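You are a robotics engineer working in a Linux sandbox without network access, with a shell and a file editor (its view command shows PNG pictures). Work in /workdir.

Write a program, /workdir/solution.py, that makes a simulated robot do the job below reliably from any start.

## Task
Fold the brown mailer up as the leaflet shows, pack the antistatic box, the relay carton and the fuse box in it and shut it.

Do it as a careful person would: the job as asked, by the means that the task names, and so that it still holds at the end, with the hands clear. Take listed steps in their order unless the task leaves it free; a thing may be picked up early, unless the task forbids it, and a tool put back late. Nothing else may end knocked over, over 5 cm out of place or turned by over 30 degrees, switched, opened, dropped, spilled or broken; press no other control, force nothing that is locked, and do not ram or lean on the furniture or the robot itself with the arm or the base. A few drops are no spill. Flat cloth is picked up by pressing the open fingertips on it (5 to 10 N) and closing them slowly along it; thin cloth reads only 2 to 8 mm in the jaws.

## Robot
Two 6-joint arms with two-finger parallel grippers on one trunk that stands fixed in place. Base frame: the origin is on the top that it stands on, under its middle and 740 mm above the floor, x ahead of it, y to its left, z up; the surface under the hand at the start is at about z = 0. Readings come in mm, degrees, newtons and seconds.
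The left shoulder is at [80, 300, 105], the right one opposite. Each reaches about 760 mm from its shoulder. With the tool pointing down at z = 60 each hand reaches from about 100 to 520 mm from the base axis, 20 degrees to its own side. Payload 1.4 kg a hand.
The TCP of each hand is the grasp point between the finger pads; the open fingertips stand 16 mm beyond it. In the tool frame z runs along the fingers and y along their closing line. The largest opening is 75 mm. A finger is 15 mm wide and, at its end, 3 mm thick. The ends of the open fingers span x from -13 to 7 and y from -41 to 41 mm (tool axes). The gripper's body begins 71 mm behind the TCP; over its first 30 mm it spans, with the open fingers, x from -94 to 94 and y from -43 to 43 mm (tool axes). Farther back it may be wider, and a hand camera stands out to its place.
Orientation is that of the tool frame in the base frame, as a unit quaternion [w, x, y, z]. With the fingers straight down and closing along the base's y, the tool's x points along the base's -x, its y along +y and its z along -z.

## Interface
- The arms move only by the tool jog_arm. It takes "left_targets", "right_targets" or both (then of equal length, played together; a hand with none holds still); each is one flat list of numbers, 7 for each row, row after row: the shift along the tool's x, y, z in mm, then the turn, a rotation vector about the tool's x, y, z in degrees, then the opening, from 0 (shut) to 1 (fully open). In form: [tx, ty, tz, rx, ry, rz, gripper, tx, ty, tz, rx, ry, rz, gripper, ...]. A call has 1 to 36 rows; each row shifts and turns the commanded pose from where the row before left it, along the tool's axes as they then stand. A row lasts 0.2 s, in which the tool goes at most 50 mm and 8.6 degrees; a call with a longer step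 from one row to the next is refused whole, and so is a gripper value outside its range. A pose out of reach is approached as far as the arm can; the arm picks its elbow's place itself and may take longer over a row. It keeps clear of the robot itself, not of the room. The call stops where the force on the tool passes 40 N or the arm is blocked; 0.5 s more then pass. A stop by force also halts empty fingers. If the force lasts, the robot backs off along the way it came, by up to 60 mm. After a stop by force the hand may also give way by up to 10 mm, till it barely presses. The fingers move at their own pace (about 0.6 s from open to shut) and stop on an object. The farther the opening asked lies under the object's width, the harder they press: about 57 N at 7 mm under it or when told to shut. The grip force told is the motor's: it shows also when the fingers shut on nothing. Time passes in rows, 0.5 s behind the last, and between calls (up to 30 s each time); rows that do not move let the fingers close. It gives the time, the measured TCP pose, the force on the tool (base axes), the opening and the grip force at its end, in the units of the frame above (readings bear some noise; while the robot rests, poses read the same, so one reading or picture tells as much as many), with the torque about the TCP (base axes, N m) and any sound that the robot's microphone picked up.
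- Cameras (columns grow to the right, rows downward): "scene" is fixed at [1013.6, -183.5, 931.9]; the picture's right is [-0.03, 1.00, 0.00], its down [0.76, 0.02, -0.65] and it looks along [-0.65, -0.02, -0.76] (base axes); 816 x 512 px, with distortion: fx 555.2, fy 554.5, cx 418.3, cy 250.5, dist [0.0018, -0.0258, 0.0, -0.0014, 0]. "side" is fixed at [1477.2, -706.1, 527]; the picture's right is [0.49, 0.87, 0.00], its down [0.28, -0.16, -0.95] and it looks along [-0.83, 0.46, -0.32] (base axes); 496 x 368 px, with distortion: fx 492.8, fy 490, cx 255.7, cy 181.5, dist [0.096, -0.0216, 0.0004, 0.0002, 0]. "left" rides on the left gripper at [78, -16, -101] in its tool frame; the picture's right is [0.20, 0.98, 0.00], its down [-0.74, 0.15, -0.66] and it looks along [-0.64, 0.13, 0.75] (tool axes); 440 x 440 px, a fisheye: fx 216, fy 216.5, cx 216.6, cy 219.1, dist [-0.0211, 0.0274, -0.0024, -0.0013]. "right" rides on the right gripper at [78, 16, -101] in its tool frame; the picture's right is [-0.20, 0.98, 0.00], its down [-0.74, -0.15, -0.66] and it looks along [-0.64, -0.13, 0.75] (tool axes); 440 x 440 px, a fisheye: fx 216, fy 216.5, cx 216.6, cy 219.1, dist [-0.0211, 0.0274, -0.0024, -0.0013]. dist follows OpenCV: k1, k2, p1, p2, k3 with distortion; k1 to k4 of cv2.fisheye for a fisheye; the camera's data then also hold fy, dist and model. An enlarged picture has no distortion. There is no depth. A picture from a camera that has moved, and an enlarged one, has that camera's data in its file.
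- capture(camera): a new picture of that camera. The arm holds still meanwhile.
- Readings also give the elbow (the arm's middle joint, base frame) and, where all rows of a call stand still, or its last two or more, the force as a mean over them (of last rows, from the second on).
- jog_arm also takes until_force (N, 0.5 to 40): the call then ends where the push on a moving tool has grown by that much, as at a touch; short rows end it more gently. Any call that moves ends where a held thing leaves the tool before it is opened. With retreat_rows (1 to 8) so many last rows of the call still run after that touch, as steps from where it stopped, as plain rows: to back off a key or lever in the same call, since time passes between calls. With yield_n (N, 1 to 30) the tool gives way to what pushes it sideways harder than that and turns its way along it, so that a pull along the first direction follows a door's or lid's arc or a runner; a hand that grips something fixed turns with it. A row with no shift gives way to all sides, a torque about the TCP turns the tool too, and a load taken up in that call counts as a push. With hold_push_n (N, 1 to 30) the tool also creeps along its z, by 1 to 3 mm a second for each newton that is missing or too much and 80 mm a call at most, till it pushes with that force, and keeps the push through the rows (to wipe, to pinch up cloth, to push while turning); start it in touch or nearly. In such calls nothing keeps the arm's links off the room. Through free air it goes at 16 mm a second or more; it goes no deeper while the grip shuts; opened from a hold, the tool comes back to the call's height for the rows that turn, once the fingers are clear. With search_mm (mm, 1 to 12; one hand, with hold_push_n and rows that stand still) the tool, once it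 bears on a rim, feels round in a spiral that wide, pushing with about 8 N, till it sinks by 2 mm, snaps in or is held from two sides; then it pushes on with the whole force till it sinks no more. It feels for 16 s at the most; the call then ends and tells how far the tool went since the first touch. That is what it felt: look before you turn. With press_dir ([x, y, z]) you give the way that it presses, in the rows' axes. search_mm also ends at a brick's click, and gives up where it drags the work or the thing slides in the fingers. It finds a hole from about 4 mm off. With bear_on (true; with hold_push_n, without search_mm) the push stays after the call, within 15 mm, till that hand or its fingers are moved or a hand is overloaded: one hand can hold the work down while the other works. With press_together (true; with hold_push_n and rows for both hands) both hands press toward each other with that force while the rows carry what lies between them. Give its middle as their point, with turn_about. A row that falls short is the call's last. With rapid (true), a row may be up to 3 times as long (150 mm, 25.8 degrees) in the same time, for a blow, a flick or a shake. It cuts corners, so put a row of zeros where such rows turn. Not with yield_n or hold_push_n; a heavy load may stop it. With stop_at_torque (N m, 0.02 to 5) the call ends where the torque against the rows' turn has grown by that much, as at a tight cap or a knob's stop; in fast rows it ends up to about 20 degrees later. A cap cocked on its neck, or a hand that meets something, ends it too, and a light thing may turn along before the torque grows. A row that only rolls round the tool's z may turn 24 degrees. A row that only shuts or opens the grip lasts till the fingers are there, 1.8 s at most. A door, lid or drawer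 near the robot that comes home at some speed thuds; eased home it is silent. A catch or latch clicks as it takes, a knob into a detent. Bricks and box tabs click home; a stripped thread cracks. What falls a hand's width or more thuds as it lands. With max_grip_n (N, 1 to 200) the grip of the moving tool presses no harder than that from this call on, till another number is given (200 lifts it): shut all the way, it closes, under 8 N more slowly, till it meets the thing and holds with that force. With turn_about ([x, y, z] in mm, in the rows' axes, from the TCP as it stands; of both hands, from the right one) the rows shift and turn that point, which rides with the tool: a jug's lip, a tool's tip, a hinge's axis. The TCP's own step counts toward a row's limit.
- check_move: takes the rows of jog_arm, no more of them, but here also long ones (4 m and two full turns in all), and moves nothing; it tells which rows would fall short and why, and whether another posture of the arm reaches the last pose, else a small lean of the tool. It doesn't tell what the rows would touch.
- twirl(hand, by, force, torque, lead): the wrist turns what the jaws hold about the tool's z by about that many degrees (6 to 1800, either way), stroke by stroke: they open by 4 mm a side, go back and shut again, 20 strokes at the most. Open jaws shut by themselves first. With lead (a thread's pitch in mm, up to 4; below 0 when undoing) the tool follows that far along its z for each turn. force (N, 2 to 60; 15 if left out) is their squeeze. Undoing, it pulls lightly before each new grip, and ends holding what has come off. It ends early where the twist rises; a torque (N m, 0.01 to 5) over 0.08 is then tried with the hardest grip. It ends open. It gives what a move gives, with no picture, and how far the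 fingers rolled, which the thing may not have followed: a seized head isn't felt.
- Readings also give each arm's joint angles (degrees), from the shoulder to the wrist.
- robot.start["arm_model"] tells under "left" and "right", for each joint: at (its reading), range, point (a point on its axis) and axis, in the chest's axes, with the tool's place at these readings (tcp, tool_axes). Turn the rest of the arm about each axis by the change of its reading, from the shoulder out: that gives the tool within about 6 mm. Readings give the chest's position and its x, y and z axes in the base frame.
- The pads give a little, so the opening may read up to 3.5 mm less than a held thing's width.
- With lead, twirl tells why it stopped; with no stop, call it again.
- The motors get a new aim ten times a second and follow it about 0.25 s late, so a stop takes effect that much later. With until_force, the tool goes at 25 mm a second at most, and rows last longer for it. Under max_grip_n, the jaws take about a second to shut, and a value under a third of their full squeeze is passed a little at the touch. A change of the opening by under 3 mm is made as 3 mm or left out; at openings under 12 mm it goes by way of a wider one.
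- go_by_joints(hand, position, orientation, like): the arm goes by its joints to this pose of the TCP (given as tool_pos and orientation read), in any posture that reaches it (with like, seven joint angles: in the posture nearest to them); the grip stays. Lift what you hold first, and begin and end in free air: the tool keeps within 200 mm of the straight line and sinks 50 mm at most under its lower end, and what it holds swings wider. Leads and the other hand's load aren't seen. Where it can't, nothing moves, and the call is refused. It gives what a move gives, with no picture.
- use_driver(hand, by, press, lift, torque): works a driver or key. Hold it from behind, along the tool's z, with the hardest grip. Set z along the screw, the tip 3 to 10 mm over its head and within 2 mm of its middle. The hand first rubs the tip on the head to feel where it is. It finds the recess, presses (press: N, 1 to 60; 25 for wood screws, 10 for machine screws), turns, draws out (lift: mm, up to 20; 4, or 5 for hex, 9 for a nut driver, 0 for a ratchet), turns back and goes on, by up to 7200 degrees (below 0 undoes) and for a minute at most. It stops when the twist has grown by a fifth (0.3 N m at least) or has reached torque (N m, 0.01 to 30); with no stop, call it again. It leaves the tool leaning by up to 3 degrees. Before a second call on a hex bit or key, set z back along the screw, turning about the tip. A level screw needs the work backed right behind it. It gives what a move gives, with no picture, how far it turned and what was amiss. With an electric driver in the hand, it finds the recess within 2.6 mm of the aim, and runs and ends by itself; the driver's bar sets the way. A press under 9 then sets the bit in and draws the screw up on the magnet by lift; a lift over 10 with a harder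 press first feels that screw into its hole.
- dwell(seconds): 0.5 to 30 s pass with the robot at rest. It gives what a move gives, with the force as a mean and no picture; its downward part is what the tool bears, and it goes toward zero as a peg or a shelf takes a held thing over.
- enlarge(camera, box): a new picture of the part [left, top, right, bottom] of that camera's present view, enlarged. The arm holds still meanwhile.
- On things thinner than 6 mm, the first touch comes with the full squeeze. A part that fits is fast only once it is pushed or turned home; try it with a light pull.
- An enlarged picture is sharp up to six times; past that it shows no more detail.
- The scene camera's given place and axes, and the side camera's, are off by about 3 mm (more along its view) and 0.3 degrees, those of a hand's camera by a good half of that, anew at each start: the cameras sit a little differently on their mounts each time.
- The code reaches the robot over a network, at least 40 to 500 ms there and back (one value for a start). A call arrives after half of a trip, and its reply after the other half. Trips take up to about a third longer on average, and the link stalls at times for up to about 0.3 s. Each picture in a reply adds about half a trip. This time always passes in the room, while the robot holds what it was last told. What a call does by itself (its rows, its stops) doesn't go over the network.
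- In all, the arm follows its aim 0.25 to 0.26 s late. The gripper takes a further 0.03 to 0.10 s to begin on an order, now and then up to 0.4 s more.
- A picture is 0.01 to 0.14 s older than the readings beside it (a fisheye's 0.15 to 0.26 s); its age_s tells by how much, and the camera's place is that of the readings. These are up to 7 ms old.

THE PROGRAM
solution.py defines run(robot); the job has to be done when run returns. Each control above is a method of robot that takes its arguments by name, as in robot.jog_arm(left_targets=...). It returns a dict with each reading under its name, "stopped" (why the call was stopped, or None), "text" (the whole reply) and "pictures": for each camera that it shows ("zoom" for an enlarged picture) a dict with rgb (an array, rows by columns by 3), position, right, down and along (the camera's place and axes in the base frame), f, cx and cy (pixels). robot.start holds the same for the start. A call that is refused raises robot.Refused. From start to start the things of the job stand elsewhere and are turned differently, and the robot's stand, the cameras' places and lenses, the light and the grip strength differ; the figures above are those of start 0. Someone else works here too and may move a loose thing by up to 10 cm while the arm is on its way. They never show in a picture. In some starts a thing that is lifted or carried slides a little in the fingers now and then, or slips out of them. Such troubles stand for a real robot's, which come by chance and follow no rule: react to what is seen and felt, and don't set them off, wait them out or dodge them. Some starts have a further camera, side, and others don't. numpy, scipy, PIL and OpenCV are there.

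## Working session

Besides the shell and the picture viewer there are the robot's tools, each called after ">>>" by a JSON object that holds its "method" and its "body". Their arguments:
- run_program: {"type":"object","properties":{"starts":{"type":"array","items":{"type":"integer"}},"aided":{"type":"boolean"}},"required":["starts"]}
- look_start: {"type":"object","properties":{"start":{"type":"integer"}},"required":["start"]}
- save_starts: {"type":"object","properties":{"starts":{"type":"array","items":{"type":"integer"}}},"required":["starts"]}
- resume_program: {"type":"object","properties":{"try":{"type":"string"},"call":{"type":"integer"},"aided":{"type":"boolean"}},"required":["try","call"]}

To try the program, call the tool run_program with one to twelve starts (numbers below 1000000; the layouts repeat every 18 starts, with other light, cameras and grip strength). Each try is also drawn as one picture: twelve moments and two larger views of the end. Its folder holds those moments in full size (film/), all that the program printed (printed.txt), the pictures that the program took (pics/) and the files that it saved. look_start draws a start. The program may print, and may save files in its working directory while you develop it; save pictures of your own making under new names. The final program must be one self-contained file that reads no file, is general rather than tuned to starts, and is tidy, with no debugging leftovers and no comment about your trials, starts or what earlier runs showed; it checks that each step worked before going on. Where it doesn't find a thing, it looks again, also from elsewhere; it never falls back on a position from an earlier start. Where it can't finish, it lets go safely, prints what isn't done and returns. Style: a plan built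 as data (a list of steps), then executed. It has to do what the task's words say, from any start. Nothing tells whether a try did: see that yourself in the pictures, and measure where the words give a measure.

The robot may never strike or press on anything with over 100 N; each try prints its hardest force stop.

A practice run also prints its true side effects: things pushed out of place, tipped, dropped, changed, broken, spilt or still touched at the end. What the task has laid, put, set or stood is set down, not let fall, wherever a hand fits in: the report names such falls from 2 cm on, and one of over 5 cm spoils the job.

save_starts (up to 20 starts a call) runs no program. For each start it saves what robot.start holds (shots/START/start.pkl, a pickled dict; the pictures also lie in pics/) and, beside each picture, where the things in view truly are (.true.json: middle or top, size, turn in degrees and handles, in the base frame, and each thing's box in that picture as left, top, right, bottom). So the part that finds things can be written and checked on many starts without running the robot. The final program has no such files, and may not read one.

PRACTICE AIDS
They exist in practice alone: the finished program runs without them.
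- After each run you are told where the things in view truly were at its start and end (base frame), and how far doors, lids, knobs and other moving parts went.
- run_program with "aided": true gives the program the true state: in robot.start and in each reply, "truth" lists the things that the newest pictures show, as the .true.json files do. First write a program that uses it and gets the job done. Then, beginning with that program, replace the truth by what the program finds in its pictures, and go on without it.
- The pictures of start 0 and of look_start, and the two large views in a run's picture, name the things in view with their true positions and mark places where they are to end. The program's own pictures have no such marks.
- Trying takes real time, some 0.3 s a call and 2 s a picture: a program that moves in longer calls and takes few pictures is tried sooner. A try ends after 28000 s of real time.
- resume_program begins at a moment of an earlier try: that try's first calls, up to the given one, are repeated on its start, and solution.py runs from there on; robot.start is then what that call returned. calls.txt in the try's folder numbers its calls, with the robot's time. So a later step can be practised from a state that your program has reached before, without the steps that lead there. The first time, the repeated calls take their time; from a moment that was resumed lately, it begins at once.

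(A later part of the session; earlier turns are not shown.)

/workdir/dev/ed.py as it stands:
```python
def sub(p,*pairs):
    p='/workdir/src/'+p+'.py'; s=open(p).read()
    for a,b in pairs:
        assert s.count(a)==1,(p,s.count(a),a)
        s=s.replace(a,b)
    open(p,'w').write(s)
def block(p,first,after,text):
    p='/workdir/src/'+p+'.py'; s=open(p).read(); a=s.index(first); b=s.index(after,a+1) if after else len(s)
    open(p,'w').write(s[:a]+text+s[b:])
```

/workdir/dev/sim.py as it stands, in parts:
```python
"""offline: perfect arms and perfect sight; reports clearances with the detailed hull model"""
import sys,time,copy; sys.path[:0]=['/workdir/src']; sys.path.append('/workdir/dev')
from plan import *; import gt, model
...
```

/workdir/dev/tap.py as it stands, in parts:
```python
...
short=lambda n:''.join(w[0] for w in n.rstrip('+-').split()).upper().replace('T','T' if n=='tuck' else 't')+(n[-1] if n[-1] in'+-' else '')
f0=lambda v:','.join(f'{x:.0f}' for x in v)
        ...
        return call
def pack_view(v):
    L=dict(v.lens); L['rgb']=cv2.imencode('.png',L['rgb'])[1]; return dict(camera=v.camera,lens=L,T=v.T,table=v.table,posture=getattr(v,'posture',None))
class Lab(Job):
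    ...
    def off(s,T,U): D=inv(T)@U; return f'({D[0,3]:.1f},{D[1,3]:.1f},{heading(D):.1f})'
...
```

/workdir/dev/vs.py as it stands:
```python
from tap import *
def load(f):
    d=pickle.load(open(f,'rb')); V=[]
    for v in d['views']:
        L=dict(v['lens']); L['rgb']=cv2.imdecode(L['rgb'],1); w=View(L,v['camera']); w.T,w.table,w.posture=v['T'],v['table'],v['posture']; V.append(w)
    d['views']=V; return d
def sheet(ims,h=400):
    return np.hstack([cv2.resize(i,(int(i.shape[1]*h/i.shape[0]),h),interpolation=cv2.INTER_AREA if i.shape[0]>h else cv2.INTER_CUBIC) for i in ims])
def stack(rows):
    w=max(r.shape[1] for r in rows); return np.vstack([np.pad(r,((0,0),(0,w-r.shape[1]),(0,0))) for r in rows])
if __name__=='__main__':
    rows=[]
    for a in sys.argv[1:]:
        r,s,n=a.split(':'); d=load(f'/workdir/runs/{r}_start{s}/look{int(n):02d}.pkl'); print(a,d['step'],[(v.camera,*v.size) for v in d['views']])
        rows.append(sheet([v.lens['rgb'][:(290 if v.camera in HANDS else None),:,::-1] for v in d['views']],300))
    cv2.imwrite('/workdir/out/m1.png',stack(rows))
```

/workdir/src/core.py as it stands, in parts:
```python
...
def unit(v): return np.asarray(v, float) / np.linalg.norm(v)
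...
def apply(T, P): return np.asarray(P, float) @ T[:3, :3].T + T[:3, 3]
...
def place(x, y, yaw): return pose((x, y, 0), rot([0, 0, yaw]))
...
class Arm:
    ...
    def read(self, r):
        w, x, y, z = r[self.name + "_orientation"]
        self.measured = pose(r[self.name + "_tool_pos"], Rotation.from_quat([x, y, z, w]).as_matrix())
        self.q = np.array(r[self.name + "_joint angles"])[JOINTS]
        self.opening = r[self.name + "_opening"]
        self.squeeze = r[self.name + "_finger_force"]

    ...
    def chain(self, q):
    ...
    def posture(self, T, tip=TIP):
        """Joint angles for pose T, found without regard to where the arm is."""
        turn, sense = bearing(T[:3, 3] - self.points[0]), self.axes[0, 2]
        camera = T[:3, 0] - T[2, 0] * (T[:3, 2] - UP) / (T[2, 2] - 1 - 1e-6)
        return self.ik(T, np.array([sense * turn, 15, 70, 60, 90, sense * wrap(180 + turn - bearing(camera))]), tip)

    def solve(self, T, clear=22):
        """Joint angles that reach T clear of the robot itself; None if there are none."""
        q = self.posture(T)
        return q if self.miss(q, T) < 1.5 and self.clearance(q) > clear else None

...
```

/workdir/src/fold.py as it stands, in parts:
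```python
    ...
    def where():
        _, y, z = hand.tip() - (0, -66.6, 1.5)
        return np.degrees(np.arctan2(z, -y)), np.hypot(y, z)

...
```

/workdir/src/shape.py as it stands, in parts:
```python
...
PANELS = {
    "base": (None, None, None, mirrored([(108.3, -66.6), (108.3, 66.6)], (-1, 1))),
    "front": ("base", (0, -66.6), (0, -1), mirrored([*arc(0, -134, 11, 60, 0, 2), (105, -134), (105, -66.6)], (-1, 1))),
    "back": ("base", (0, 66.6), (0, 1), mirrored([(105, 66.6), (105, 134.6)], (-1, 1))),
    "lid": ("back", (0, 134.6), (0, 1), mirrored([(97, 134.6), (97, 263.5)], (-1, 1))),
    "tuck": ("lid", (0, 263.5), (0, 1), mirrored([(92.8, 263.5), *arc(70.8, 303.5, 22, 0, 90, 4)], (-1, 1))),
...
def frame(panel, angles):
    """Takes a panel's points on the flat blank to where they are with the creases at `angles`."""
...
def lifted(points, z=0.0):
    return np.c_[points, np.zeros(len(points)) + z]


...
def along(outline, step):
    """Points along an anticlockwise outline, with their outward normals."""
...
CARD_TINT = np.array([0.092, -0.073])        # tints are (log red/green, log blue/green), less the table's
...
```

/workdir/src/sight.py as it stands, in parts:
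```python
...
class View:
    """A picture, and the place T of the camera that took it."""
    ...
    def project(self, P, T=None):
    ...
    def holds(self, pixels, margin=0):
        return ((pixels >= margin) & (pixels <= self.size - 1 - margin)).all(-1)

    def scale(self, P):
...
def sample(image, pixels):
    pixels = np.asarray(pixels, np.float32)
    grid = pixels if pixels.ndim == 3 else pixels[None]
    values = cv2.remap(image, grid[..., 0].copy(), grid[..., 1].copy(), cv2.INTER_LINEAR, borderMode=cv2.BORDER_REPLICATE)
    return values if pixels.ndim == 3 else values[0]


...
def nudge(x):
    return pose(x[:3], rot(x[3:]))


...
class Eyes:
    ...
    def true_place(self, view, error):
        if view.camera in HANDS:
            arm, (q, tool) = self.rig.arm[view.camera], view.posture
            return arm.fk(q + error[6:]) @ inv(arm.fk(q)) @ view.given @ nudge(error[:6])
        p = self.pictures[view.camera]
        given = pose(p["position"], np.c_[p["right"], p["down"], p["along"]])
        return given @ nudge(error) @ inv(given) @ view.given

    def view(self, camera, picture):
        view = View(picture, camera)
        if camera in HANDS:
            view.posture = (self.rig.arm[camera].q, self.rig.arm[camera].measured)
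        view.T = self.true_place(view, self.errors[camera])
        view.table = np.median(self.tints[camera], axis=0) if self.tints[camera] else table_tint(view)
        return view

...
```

View /workdir/out/m1.png

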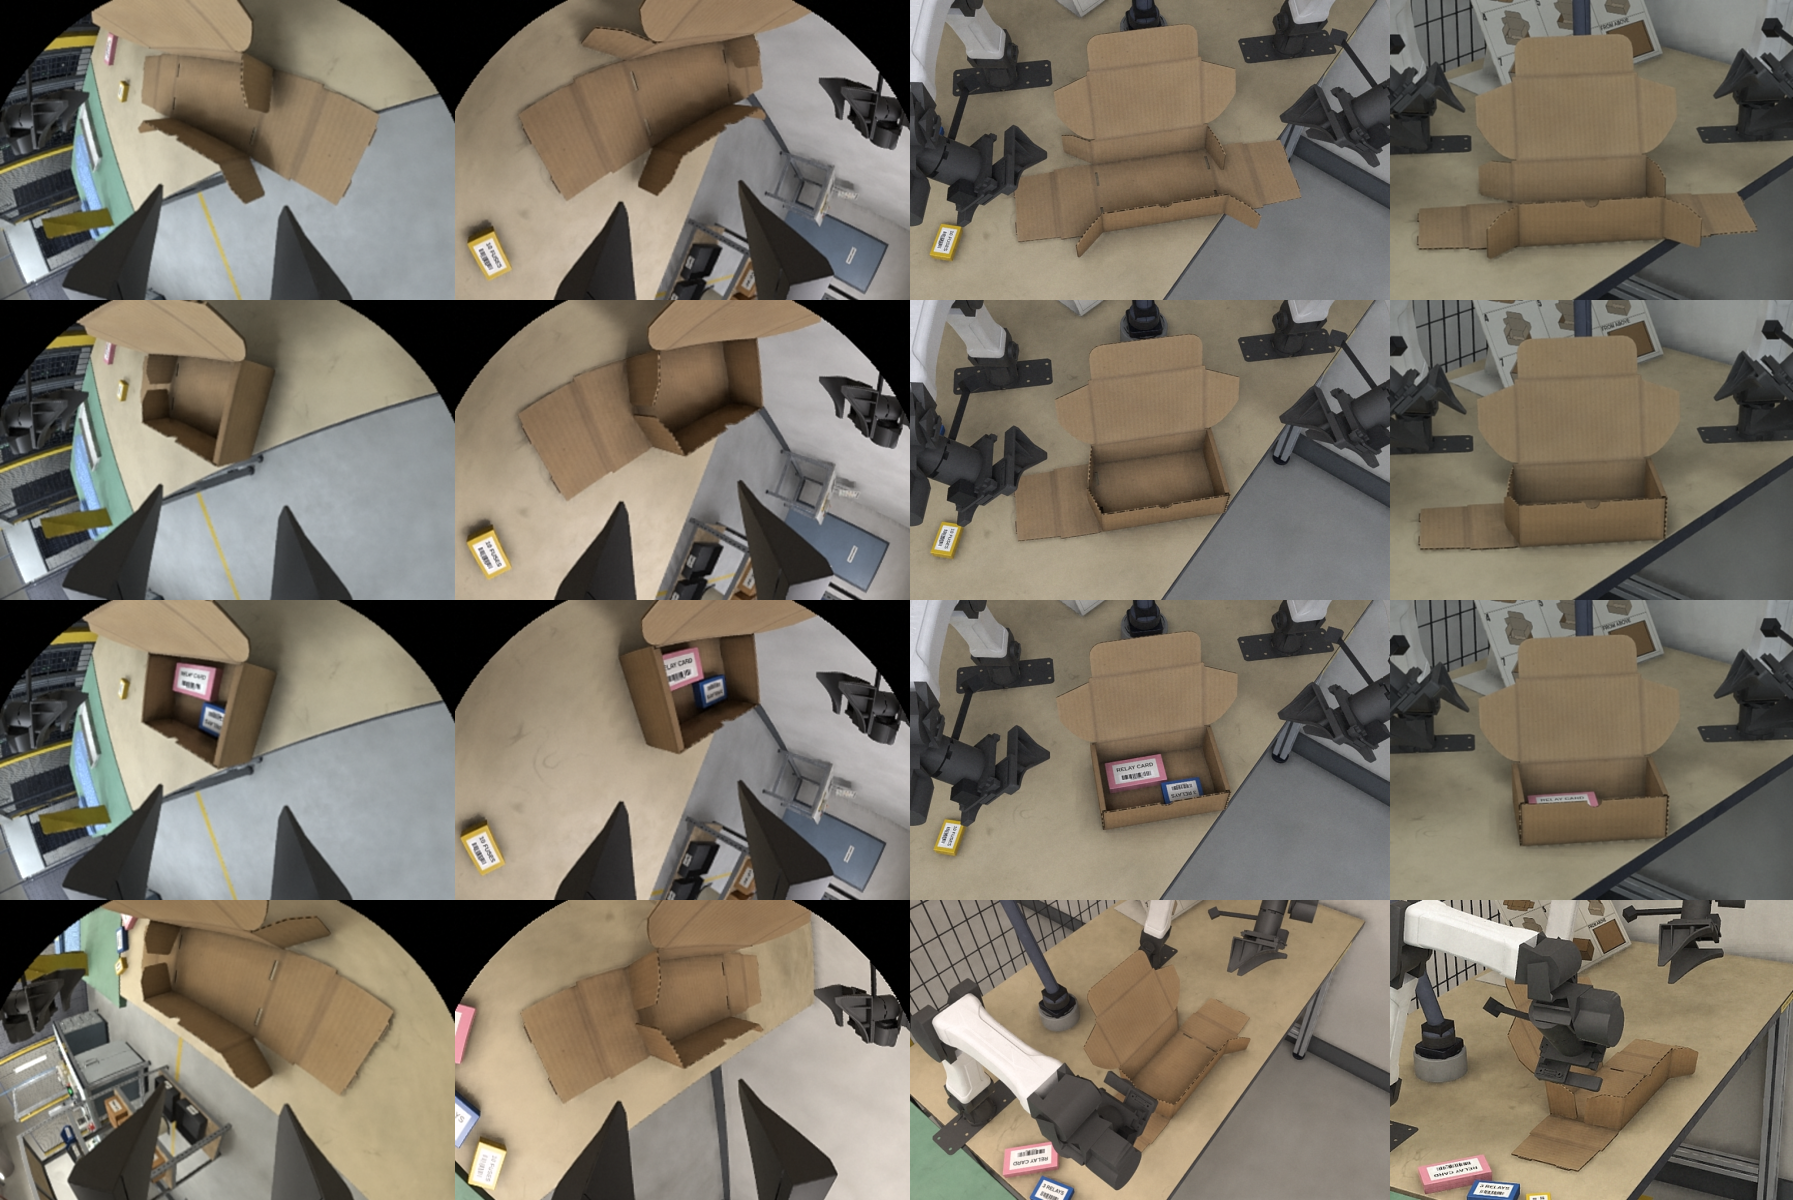

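```bash
cd /workdir; cat > src/track.py <<'EOF'
from sight import *


# ---------------------------------------------------------------- following the mailer as it is folded

CREASES = [name for name in PANELS if name != "base"]


def build_edges():
    """Points along every panel's edges (panel, place, way out), and every panel as a set of half planes."""
    owners, points, normals, planes = [], [], [], np.zeros((len(PANELS), 12, 3))
    for i, (*_, outline) in enumerate(PANELS.values()):
        outline = outline[::int(np.sign(cv2.contourArea(outline.astype(np.float32), True)))]
        p, n = along(outline, 8)
        owners, points, normals = owners + [i] * len(p), points + list(p), normals + list(n)
        hull = cv2.convexHull(outline.astype(np.float32))[:, 0]
        for k, (a, b) in enumerate(zip(hull, np.roll(hull, -1, 0))):
            out = unit((b - a)[::-1] * (1, -1))
            planes[i, k] = *out, -out @ a
    return np.array(owners), lifted(np.array(points), 1.5), lifted(np.array(normals)), planes


OWNER, SPOT, OUT, HALF_PLANES = build_edges()


def hangs_on(panel, creases):
    return panel in creases or (panel != "base" and hangs_on(PANELS[panel][0], creases))


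def moved_by(creases):
    """Which edge points move with these creases."""
    return np.array([hangs_on(panel, creases) for panel in PANELS])[OWNER]


def frames(angles):
    return np.array([frame(panel, angles) for panel in PANELS])


def turned(F, owners, vectors):
    return np.einsum("nij,nj->ni", F[owners, :3, :3], vectors)


def first_hit(F, eye, points):
    """How far behind each point (mm) the line of sight from `eye` first meets a panel."""
    rays, origins = (points - eye) @ F[:, :3, :3], np.einsum("pi,pij->pj", eye - F[:, :3, 3], F[:, :3, :3])
    share = (1.5 - origins[:, 2:]) / (rays[..., 2] + 1e-9)
    hits = origins[:, None, :2] + share[..., None] * rays[..., :2]
    inside = (hits @ HALF_PLANES[..., :2].transpose(0, 2, 1) + HALF_PLANES[:, None, :, 2]).max(-1) <= 0
    return (np.where(inside & (share > 0), share, np.inf).min(0) - 1) * np.linalg.norm(points - eye, axis=1)


class Contour:
    """Those of the chosen edge points that stand out from what lies behind them, seen by camera T (mailer frame)."""

    def __init__(self, F, T, chosen):
        owners, eye = OWNER[chosen], T[:3, 3]
        middle, out, face = turned(F, owners, SPOT[chosen]) + F[owners, :3, 3], turned(F, owners, OUT[chosen]), F[owners, :3, 2]
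        across = np.cross(np.cross(face, out), middle - eye)
        across *= (np.sign((across * out).sum(1)) / (np.linalg.norm(across, axis=1) + 1e-9))[:, None]
        lift = 1.5 * np.sign((across * face).sum(1, keepdims=True))
        points = middle + lift * face
        beside, upon = first_hit(F, eye, np.r_[points + 2 * across, middle - 1.0 * out]).reshape(2, -1)
        keep = (beside > 8) & (upon > -5)
        self.owners, self.spots = owners[keep], (SPOT[chosen] + lift * UP)[keep]
        self.points, self.across, self.open = points[keep], across[keep], np.isinf(beside[keep])
        self.run = np.cross(face, out)[keep]

    def at(self, F):
        return turned(F, self.owners, self.spots) + F[self.owners, :3, 3]


def prepare(view):
    """Give the view maps of what sets an edge apart, and of where it shows card and where bare table."""
    tint = cv2.blur(view.tint, (3, 3)) - view.table
    share = tint @ CARD_TINT / (CARD_TINT @ CARD_TINT)
    stray = np.abs(tint @ unit(CARD_TINT[::-1] * (-1, 1)))
    card = (share > 0.55) & (share < 4) & (stray < 0.04 + 0.025 * share)
    view.looks = np.dstack([view.log[..., 1], 1.5 * view.tint, card, ~card & (np.linalg.norm(tint, axis=-1) < 0.055)]).astype(np.float32)


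def look_up(view, pixels):
    return np.concatenate([sample(view.looks[..., :3], pixels), sample(view.looks[..., 3:], pixels)], -1)
EOF
cat > dev/t20.py <<'EOF'
from vs import *
from track import *
def overlay(v,M,A,z=2):
    im=cv2.resize(v.lens['rgb'][...,::-1].copy(),None,fx=z,fy=z,interpolation=cv2.INTER_CUBIC); T=inv(M)@v.T
    c=Contour(frames(A),T,np.ones(len(OWNER),bool))
    for p,o in zip(v.project(c.points,T),c.open): cv2.circle(im,tuple(int(x) for x in (p+.5)*z-.5),1,(0,0,255) if o else (255,255,0),-1)
    return im
if __name__=='__main__':
  rows=[]
  for a in sys.argv[1:]:
    r,s,n=a.split(':'); d=load(f'/workdir/runs/{r}_start{s}/look{int(n):02d}.pkl'); ims=[];ms=[]
    for v in d['views'][:3]:
        prepare(v); im=overlay(v,d['true'],d['A'],2 if v.camera in HANDS else 1); m=(np.dstack([v.looks[...,4],v.looks[...,3]*.6,v.looks[...,3]])*255).astype(np.uint8)
        if v.camera in HANDS: im=im[:500,100:780]; m=m[:250,50:390]
        ims.append(im); ms.append(m)
    rows+=[sheet(ims,450),sheet(ms,225)]
  cv2.imwrite('/workdir/out/m1.png',stack(rows))
EOF
cd dev; python t20.py 062:13:18 062:1:16
```

```text
(no output)
```

View /workdir/out/m1.png

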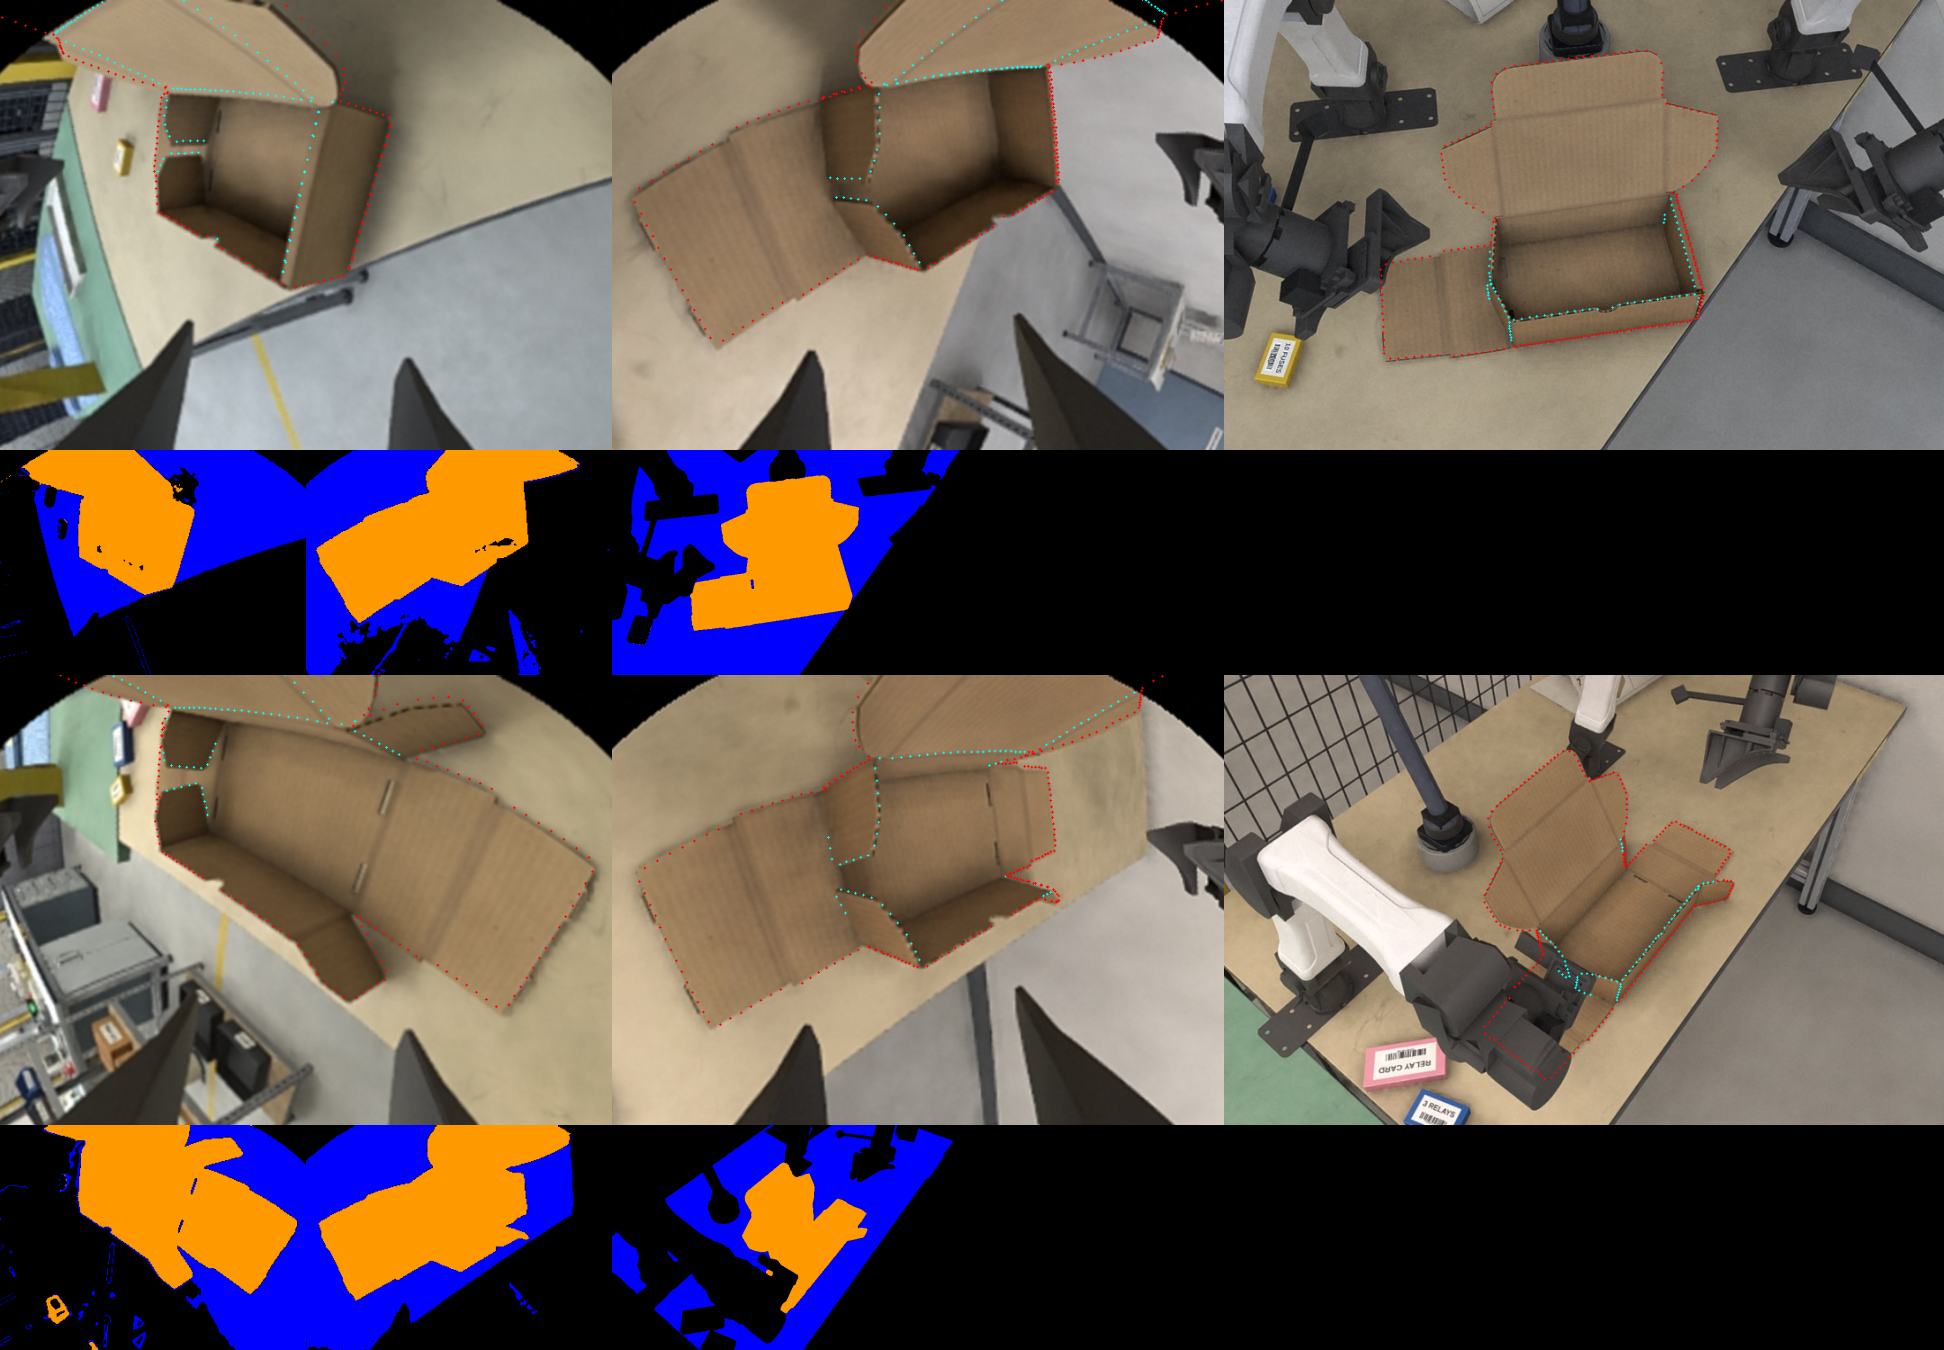

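```bash
cd /workdir; cat > src/track.py <<'EOF'
from sight import *


# ---------------------------------------------------------------- following the mailer as it is folded

CREASES = [name for name in PANELS if name != "base"]


def build_edges():
    """Points along every panel's edges (panel, place, way out), and every panel as a set of half planes."""
    owners, points, normals, planes = [], [], [], np.zeros((len(PANELS), 12, 3))
    for i, (*_, outline) in enumerate(PANELS.values()):
        outline = outline[::int(np.sign(cv2.contourArea(outline.astype(np.float32), True)))]
        p, n = along(outline, 8)
        owners, points, normals = owners + [i] * len(p), points + list(p), normals + list(n)
        hull = cv2.convexHull(outline.astype(np.float32))[:, 0]
        for k, (a, b) in enumerate(zip(hull, np.roll(hull, -1, 0))):
            out = unit((b - a)[::-1] * (1, -1))
            planes[i, k] = *out, -out @ a
    return np.array(owners), lifted(np.array(points), 1.5), lifted(np.array(normals)), planes


def hangs_on(panel, crease):
    return panel == crease or (panel != "base" and hangs_on(PANELS[panel][0], crease))


OWNER, SPOT, OUT, HALF_PLANES = build_edges()
MOVES = {crease: np.array([hangs_on(panel, crease) for panel in PANELS])[OWNER] for crease in PANELS}


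def frames(angles):
    return np.array([frame(panel, angles) for panel in PANELS])


def first_hit(F, eye, points):
    """How far (mm) the first panel on the line of sight through each point lies behind it; below 0 before it."""
    rays, origins = (points - eye) @ F[:, :3, :3], np.einsum("pi,pij->pj", eye - F[:, :3, 3], F[:, :3, :3])
    share = (1.5 - origins[:, 2:]) / (rays[..., 2] + 1e-9)
    hits = origins[:, None, :2] + share[..., None] * rays[..., :2]
    inside = (HALF_PLANES[..., :2] @ hits.transpose(0, 2, 1) + HALF_PLANES[..., 2:]).max(1) <= 0
    share = np.where(inside & (share > 0), share, np.inf)
    first = share.argmin(0), np.arange(len(points))
    return (share[first] - 1) * (np.abs(rays[..., 2][first]) + 1e-9)


class Contour:
    """Those of the chosen edge points that stand out from what is behind them, for a view of the mailer at M."""

    def __init__(self, view, M, F, chosen):
        self.view, self.T = view, inv(M) @ view.T
        index, eye = np.flatnonzero(chosen), self.T[:3, 3]
        R = F[OWNER[index], :3, :3]
        middle = np.einsum("nij,nj->ni", R, SPOT[index]) + F[OWNER[index], :3, 3]
        out, face = np.einsum("nij,nj->ni", R, OUT[index]), R[..., 2]
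        across = np.cross(np.cross(face, out), middle - eye)
        across *= (np.sign((across * out).sum(1)) / (np.linalg.norm(across, axis=1) + 1e-9))[:, None]
        points = middle + 1.5 * np.sign((across * face).sum(1, keepdims=True)) * face
        beside, upon = first_hit(F, eye, np.r_[points + 2 * across, middle - out]).reshape(2, -1)
        keep = (beside > 6) & (upon > -1) & view.holds(view.project(points, self.T), 6)
        self.index, self.points, self.across, self.open = index[keep], points[keep], across[keep], np.isinf(beside[keep])
        self.broad = (across * out).sum(1)[keep] > 0.15

    def profile(self, offsets):
        """What the picture shows at these distances (mm) outside each point."""
        pixels = self.view.project(self.points[:, None] + np.array(offsets)[:, None] * self.across[:, None], self.T)
        return (sample(image, pixels) for image in self.view.maps)

    def support(self):
        """For each point, how much the picture speaks for an edge there (up to 1) or against it (down to -1)."""
        if not len(self.points):
            return np.zeros(0)
        shade, card, table = self.profile((-3.0, 3.0))
        step = np.clip((np.linalg.norm(shade[:, 0] - shade[:, 1], axis=1) - 0.03) / 0.12, 0, 1)
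        return self.broad * (card[:, 0] * np.where(self.open, 1 - 1.7 * card[:, 1], 1.4 * step - 0.6) - table[:, 0])

    def match(self, reach):
        """For each point, how far outside it (mm) the picture's edge lies, and whether there is one."""
        if not len(self.points):
            return np.zeros(0), np.zeros(0, bool)
        steps = np.arange(-reach - 3, reach + 3.1, 0.5)
        shade, card, _ = self.profile(steps)
        strength = np.linalg.norm(gaussian_filter1d(shade, 2, axis=1, order=1), axis=-1)[:, 6:-6]
        peaks = (strength >= np.roll(strength, 1, 1)) & (strength >= np.roll(strength, -1, 1)) & (strength > 0.008)
        peaks &= (card[:, :-12] > 0.5) & ((card[:, 12:] < 0.5) == self.open[:, None])
        worth = peaks * np.minimum(strength, 0.03) * (1 - 0.7 * np.abs(steps[6:-6]) / reach)
        return steps[6 + worth.argmax(1)], worth.max(1) > 0


class Tracker:
    """Fits the mailer's pose and creases, and small corrections of the cameras' places, to a set of views."""

    def __init__(self, eyes, views, M, angles):
        self.eyes, self.views, self.M, self.angles = eyes, views, M, dict(angles)
        self.errors = {view.camera: np.zeros(6) for view in views}
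        for view in views:
            tint = cv2.blur(view.tint, (3, 3)) - view.table
            share = tint @ CARD_TINT / (CARD_TINT @ CARD_TINT)
            card = (share > 0.55) & (share < 4) & (np.abs(tint @ unit(CARD_TINT[::-1] * (-1, 1))) < 0.04 + 0.025 * share)
            table = ~card & (np.linalg.norm(tint, axis=-1) < 0.055)
            view.maps = [m.astype(np.float32) for m in (np.dstack([view.log[..., 1], 1.5 * view.tint]), card, table)]

    def contours(self, angles, chosen):
        F = frames(angles)
        return [Contour(view, self.M, F, chosen) for view in self.views]

    def support(self, angles, crease="base"):
        return np.concatenate([c.support() for c in self.contours(angles, MOVES[crease])])

    def find_pose(self, chosen, reach, step):
        """Try poses within `reach` mm for the one at which the chosen edges best part card from the rest."""
        shifts, turns = np.arange(-reach, reach + 1, step), np.arange(-reach, reach + 1, step) / 3
        grid = lifted(np.stack(np.meshgrid(shifts, shifts), -1).reshape(-1, 2))
        scores = np.zeros((len(turns), len(grid))) - 0.02 * (np.linalg.norm(grid, axis=1) + 3 * np.abs(turns)[:, None])
        for c in self.contours(self.angles, chosen):
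            points, across = c.points[c.open][::2], c.across[c.open][::2]
            for score, turn in zip(scores, turns if len(points) else ()):
                inside, outside = (c.view.project((points + s * 0.6 * step * across) @ rot([0, 0, turn]).T + grid[:, None], c.T) for s in (-1, 1))
                score += (sample(c.view.maps[1], inside) * (1 - sample(c.view.maps[1], outside)) * c.view.holds(outside)).sum(1)
        turn, shift = np.unravel_index(np.argmax(scores), scores.shape)
        self.M = self.M @ place(*grid[shift, :2], turns[turn])

    def scan(self, angles, crease):
        """The angles with this crease where the views best support the panels that hang on it."""
        low, high = SWING[crease.rstrip("+-")]
        tries = [bent(angles, crease, a) for a in np.arange(low, high + 1, 4.0)] + [angles]
        return max(tries, key=lambda a: self.support(a, crease).sum() + 3 * (a is angles))

    def refine(self, loose, reaches):
        """Least squares on the edges' offsets; every unknown is a screw motion of the edge points."""
        start, moved = self.angles, np.zeros(3)
        spread = np.r_[30, 30, 10, [15 if c in loose else 2.5 for c in CREASES],
                       np.concatenate([(0.25, 0.25, 0.3, 0.8, 0.8, 0.8) if v.camera in HANDS else (0.08, 0.08, 0.08, 1, 1, 2) for v in self.views])]
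        for reach in reaches:
            F, rows, offsets = frames(self.angles), [], []
            hinges = [(F[i + 1, :3, :3] @ (PANELS[c][2][1], -PANELS[c][2][0], 0), apply(F[i + 1], (*PANELS[c][1], 1.5))) for i, c in enumerate(CREASES)]
            for k, c in enumerate(self.contours(self.angles, MOVES["base"])):
                offset, found = c.match(reach)
                turning = lambda axis, p: np.radians((np.cross(axis, c.points - p) * c.across).sum(1))
                J = np.zeros((len(offset), len(spread)))
                J[:, :3 + len(CREASES)] = np.transpose([*c.across.T[:2], turning(UP, 0), *[turning(*hinge) * MOVES[crease][c.index] for hinge, crease in zip(hinges, CREASES)]])
                if c.view.camera in HANDS:
                    _, P, A = self.eyes.rig.arm[c.view.camera].chain(c.view.posture[0] + self.eyes.errors[c.view.camera][6:])
                    camera = [turning(a, p) for a, p in zip(A @ self.M[:3, :3], apply(inv(self.M), P))]
                else:
                    camera = [turning(a, c.T[:3, 3]) for a in c.T[:3, :3].T] + [c.across @ a for a in c.T[:3, :3].T]
                J[:, 3 + len(CREASES) + 6 * k:][:, :6] = -np.transpose(camera)
                rows, offsets = rows + [J[found]], offsets + [offset[found]]
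            J, offsets, x = np.vstack(rows), np.concatenate(offsets), np.zeros(len(spread))
            so_far = np.r_[moved, [self.angles[c] - start[c] for c in CREASES], np.concatenate(list(self.errors.values()))]
            for scale in (reach, reach / 3, max(reach / 6, 0.8)):
                weights = 0.3 / (1 + ((offsets - J @ x) / scale) ** 2)
                information = (J.T * weights) @ J + np.diag(spread ** -2.0)
                x = np.linalg.solve(information, (J.T * weights) @ offsets - so_far / spread ** 2)
            moved, self.M = moved + x[:3], self.M @ place(*x[:3])
            self.angles = {**self.angles, **{c: self.angles[c] + d for c, d in zip(CREASES, x[3:])}}
            for view, d in zip(self.views, x[3 + len(CREASES):].reshape(-1, 6)):
                error = self.errors[view.camera] = self.errors[view.camera] + d
                view.T = (self.eyes.true_place(view, self.eyes.errors[view.camera] + np.r_[np.zeros(6), error]) if view.camera in HANDS else
                          view.T @ nudge(np.roll(d, 3)))
        self.left = offsets - J @ x

    def fit(self, expected):
        """`expected` gives the likely new angles of the creases that have been worked on. Returns the share of edges that fit."""
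        steady = ~np.any([MOVES[c] & False for c in CREASES] + [MOVES[c] for c in expected], axis=0)
        self.find_pose(steady, 96, 12)
        self.find_pose(steady, 12, 4)
        guesses, loose = [self.angles, {**self.angles, **expected}][bool(expected) - 1:], list(expected)
        for i, angles in enumerate(guesses):
            for crease in sorted(set(loose) - {"top+", "top-"}, key=CREASES.index):
                guesses[i] = angles = self.scan(angles, crease)
        self.angles = max(guesses, key=lambda angles: self.support(angles).sum())
        self.refine(loose, (9, 6, 4))
        for crease in sorted(set(CREASES) - {"top+", "top-"}, key=CREASES.index):
            support = self.support(self.angles, crease)
            if support.sum() < 0.4 * np.abs(support).sum() - 1:
                self.angles = self.scan(self.angles, crease)
                loose.append(crease)
        self.refine(loose, (5, 3, 3))
        support = self.support(self.angles)
        return support.sum() / (np.abs(support).sum() + 30)


SWING = {"front": (0, 130), "back": (0, 130), "lid": (-60, 100), "tuck": (-30, 110), "outer": (0, 110), "inner": (-12, 112),
         "front ear": (-80, 140), "back ear": (-80, 140), "wing": (-30, 130)}


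def bent(angles, crease, angle):
    """The angles with one crease changed; a side wall's narrow top bends along with its inner wall."""
    top = {"top" + crease[-1]: max(angle - 18, 0)} if crease.startswith("inner") else {}
    return {**angles, crease: angle, **top}
EOF
python - <<'EOF'
import sys; sys.path.insert(0,'/workdir/dev')
from ed import *
sub('sight',("""        return ((pixels >= margin) & (pixels <= self.size - 1 - margin)).all(-1)
""","""        circle = self.lens.get("model") != "fisheye" or np.linalg.norm(pixels - (self.lens["cx"], self.lens["cy"]), axis=-1) < 232 - margin
        return ((pixels >= margin) & (pixels <= self.size - 1 - margin)).all(-1) & circle
"""))
sub('hand',("from sight import *","from track import *"))
EOF
cat > dev/t21.py <<'EOF'
"""offline test of the tracker: t21.py RUN:START[:N,N] ..."""
from vs import *
def overlay(v,M,A,z=2):
    im=cv2.resize(v.lens['rgb'][...,::-1].copy(),None,fx=z,fy=z,interpolation=cv2.INTER_CUBIC)
    c=Contour(v,M,frames(A),MOVES['base'])
    for p,o in zip(v.project(c.points,c.T),c.support()): cv2.circle(im,tuple(int(x) for x in (p+.5)*z-.5),1,(0,0,255) if o<-.2 else (0,255,0) if o>.3 else (255,255,0),-1)
    return im
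def job_of(r,s,n):
    best=None
    for f in sorted(glob.glob(f'/workdir/runs/{r}_start{s}/step*.pkl')):
        j=pickle.load(open(f,'rb'))
        if best is None or j.n<=n: best=j
    return best
if __name__=='__main__':
  rows=[]; quiet='q' in sys.argv; noside='n' in sys.argv; chain='c' in sys.argv
  for a in [a for a in sys.argv[1:] if ':' in a]:
    r,s,*ns=a.split(':'); last=None
    for f in sorted(glob.glob(f'/workdir/runs/{r}_start{s}/look*.pkl')):
        n=int(f[-6:-4])
        if ns and str(n) not in ns[0].split(','): continue
        d=load(f)
        if d['kind']!='look': continue
        j=job_of(r,s,n); V=[v for v in d['views'] if not(noside and v.camera=='side')]
        for v in V:
            if v.camera in HANDS: v.T=j.eyes.true_place(v,j.eyes.errors[v.camera])
        t0=time.process_time(); t=Tracker(j.eyes,V,d['M'],last if chain and last else d['angles']); q=t.fit(d['expected']); dt=time.process_time()-t0; last=t.angles
        tips=''
        for h in HANDS:
            arm=j.rig.arm[h]; qq=d['q'][h][0]+j.eyes.errors[h][6:]
            tips+=' '+h[0]+'('+f0(apply(inv(t.M)@arm.fk(qq+t.errors[h]),TIP)-apply(inv(d['true'])@arm.fk(qq),TIP))+')'
        bad=[c for c in CREASES if abs(t.angles[c]-d['A'].get(c,0))>(6 if quiet else 3.5)]
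        if not quiet or bad or q<0.6:
            print(f"{r}:{s}:{n} {d['step'][:14]:14} q{q:.2f} {dt:.1f}s n{len(t.left)} med{np.median(np.abs(t.left)):.2f} {j.off(d['true'],t.M)}{tips}",*[f"{short(c)}={t.angles[c]:.0f}[{d['A'].get(c,0):.0f}{'' if c in d['fresh'] else '?'}]" for c in bad])
        if ns: rows.append(sheet([overlay(v,t.M,t.angles,2)[:(560 if v.camera in HANDS else None)] for v in V[:3]],400))
  if rows: cv2.imwrite('/workdir/out/m1.png',stack(rows))
EOF
cd dev; time python t21.py 062:13
```

```text
bash: 10447 Killed                     python t21.py 062:13

real	1m2.238s
user	0m4.398s
sys	0m24.779s
```

```bash
cd /workdir/dev; ls -la ../runs/062_start13/step0[1-4].pkl; du -sh ../runs; df -h /workdir | tail -1; python - <<'EOF'
s=open('t21.py').read()
a=s.index('def job_of'); b=s.index("if __name__")
s=s[:a]+'''_c={}
def job_of(r,s,d):
    k=(r,s,1 if d['step'].startswith(('slide the blank','set the')) else 3)
    if k not in _c:
        _c.clear(); fs=sorted(glob.glob(f'/workdir/runs/{r}_start{s}/step*.pkl')); f=f'/workdir/runs/{r}_start{s}/step{k[2]:02d}.pkl'
        _c[k]=pickle.load(open(f if f in fs else fs[0],'rb')); _c[k].eyes.sightings=[]
    return _c[k]
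'''+s[b:].replace('job_of(r,s,n)','job_of(r,s,d)')
open('t21.py','w').write(s)
EOF
time python t21.py 062:13
```

```text
-rw-r--r-- 1 agent agent  72325290 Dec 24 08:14 ../runs/062_start13/step01.pkl
-rw-r--r-- 1 agent agent  72325203 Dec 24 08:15 ../runs/062_start13/step02.pkl
-rw-r--r-- 1 agent agent 178710008 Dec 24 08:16 ../runs/062_start13/step03.pkl
-rw-r--r-- 1 agent agent 178710380 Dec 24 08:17 ../runs/062_start13/step04.pkl
28G	../runs
/dev/vda        252G   30G   52G  36% /
062:13:4 slide the blan q0.88 0.9s n582 med0.47 (-0.8,-1.4,0.4) l(1,1,1) r(2,3,2)
062:13:5 slide the blan q0.88 0.9s n591 med0.46 (0.4,-1.6,-0.1) l(-1,3,1) r(2,2,2)
062:13:7 pry up a lid w q0.85 1.1s n587 med0.49 (-0.2,-2.6,0.0) l(1,3,1) r(1,1,-1)
062:13:8 raise the back q0.88 3.6s n673 med0.47 (0.6,-2.4,0.2) l(-0,2,0) r(0,4,-0)
062:13:9 draw the maile q0.87 0.8s n716 med0.49 (-0.6,-2.6,0.2) l(0,2,1) r(1,2,-1)
062:13:10 pry up the fro q0.84 1.2s n701 med0.48 (-0.7,-1.9,-0.0) l(0,3,1) r(1,0,-1)
062:13:11 pry up the fro q0.85 1.2s n693 med0.49 (-0.8,-2.5,0.5) l(0,1,1) r(1,3,-0)
062:13:12 raise the fron q0.87 2.5s n903 med0.49 (-0.3,-1.7,0.1) l(0,2,1) r(1,1,-0)
062:13:13 push the maile q0.88 0.8s n901 med0.50 (0.2,-2.8,0.8) l(-0,1,0) r(0,5,0)
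062:13:14 fold a back ea q0.89 2.0s n908 med0.50 (0.8,-2.5,0.7) l(-0,1,1) r(-1,4,0)
062:13:15 fold a front e q0.89 1.5s n919 med0.49 (0.7,-2.1,0.6) l(-0,1,-0) r(-0,3,-0)
062:13:16 roll a side wa q0.89 2.8s n914 med0.51 (-0.0,-1.9,0.3) l(1,1,1) r(-0,2,1) t+=58[80] I+=114[99] FE+=143[90] BE+=83[90]
062:13:17 fold a back ea q0.90 1.6s n920 med0.50 (-0.6,-3.8,0.6) l(2,2,1) r(0,5,1) T=4[0?]
062:13:18 fold a front e q0.91 1.4s n876 med0.50 (-0.5,-1.6,0.6) l(2,1,1) r(0,3,0)
062:13:19 pry up a side  q0.90 1.5s n912 med0.50 (-0.6,-1.8,-0.0) l(3,3,1) r(0,1,0) t+=77[80] FE+=136[90]
062:13:20 roll a side wa q0.88 3.6s n945 med0.51 (-0.2,-2.6,0.3) l(3,3,2) r(-1,2,0) t-=68[80] I-=119[99] FE-=144[90] BE-=103[90]
062:13:22 pack the antis q0.89 1.5s n918 med0.51 (0.3,-3.0,0.2) l(3,4,2) r(-2,4,1) FE+=144[90] FE-=86[90]
062:13:24 pack the relay q0.89 1.4s n886 med0.51 (-0.6,-2.5,0.4) l(3,3,1) r(-1,3,1) t+=77[80] FE+=136[90] FE-=86[90]
062:13:26 pack the fuse  q0.88 0.7s n816 med0.52 (-0.3,-1.7,0.3) l(3,2,1) r(-1,3,1) t+=77[80] FE-=86[90]
062:13:27 crease a lid w q0.89 1.2s n794 med0.50 (0.6,-1.5,0.8) l(1,0,1) r(-2,4,1)
062:13:28 crease a lid w q0.89 0.8s n817 med0.50 (-0.3,-2.0,0.8) l(2,0,1) r(-1,5,1) FE-=86[90]
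062:13:29 crease a lid w q0.88 1.2s n784 med0.49 (0.3,-2.2,0.6) l(2,1,1) r(-1,4,1)
062:13:30 crease a lid w q0.90 0.7s n820 med0.50 (-0.3,-1.9,0.4) l(2,2,1) r(-1,3,1)
062:13:31 crease a lid w q0.88 1.2s n773 med0.50 (0.1,-1.9,0.6) l(2,1,2) r(-1,4,1)
real	0m32.826s
user	0m39.082s
sys	0m0.512s
```

```bash
cd /workdir/dev; python - <<'EOF'
from ed import *
s=open('tap.py').read()
s=s.replace("def pack_view(v):","""def _slim(v):
    d={k:x for k,x in v.__dict__.items() if k not in('log','tint','maps')}; d['lens']={k:x for k,x in v.lens.items() if k!='rgb'}; return d
View.__getstate__=_slim
def pack_view(v):""")
open('tap.py','w').write(s)
sub('track',('''        low, high = SWING[crease.rstrip("+-")]
''','''        if "ear" in crease and is_rolled(angles, crease[-1]):
            return {**angles, crease: 90.0}
        low, high = SWING[crease.rstrip("+-")]
'''),('''def bent(''','''def is_rolled(angles, side):
    """Whether a side wall stands folded double, which hides the ears."""
    return angles["outer" + side] > 70 and angles["top" + side] + angles["inner" + side] > 135


def bent('''),
("""        steady = ~np.any([MOVES[c] & False for c in CREASES] + [MOVES[c] for c in expected], axis=0)
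""","""        steady = MOVES["base"] & ~np.any([MOVES[c] for c in expected], axis=0)
"""))
EOF
cat > slim.py <<'EOF'
from tap import *
for f in sorted(glob.glob('/workdir/runs/*/step*.pkl')):
    r=int(f.split('/')[3][:3]); 
    if os.path.getsize(f)<2e7: continue
    if r<59: os.remove(f); continue
    try: j=pickle.load(open(f,'rb')); pickle.dump(j,open(f,'wb')); del j
    except Exception as e: print(f,e); os.remove(f)
EOF
time python slim.py 2>&1 | tail -3; du -sh ../runs; ls -la ../runs/062_start13/step20.pkl
```

```text
2.4G	../runs
-rw-r--r-- 1 agent agent 3024865 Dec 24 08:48 ../runs/062_start13/step20.pkl
real	0m23.379s
user	0m2.304s
sys	0m9.800s
```

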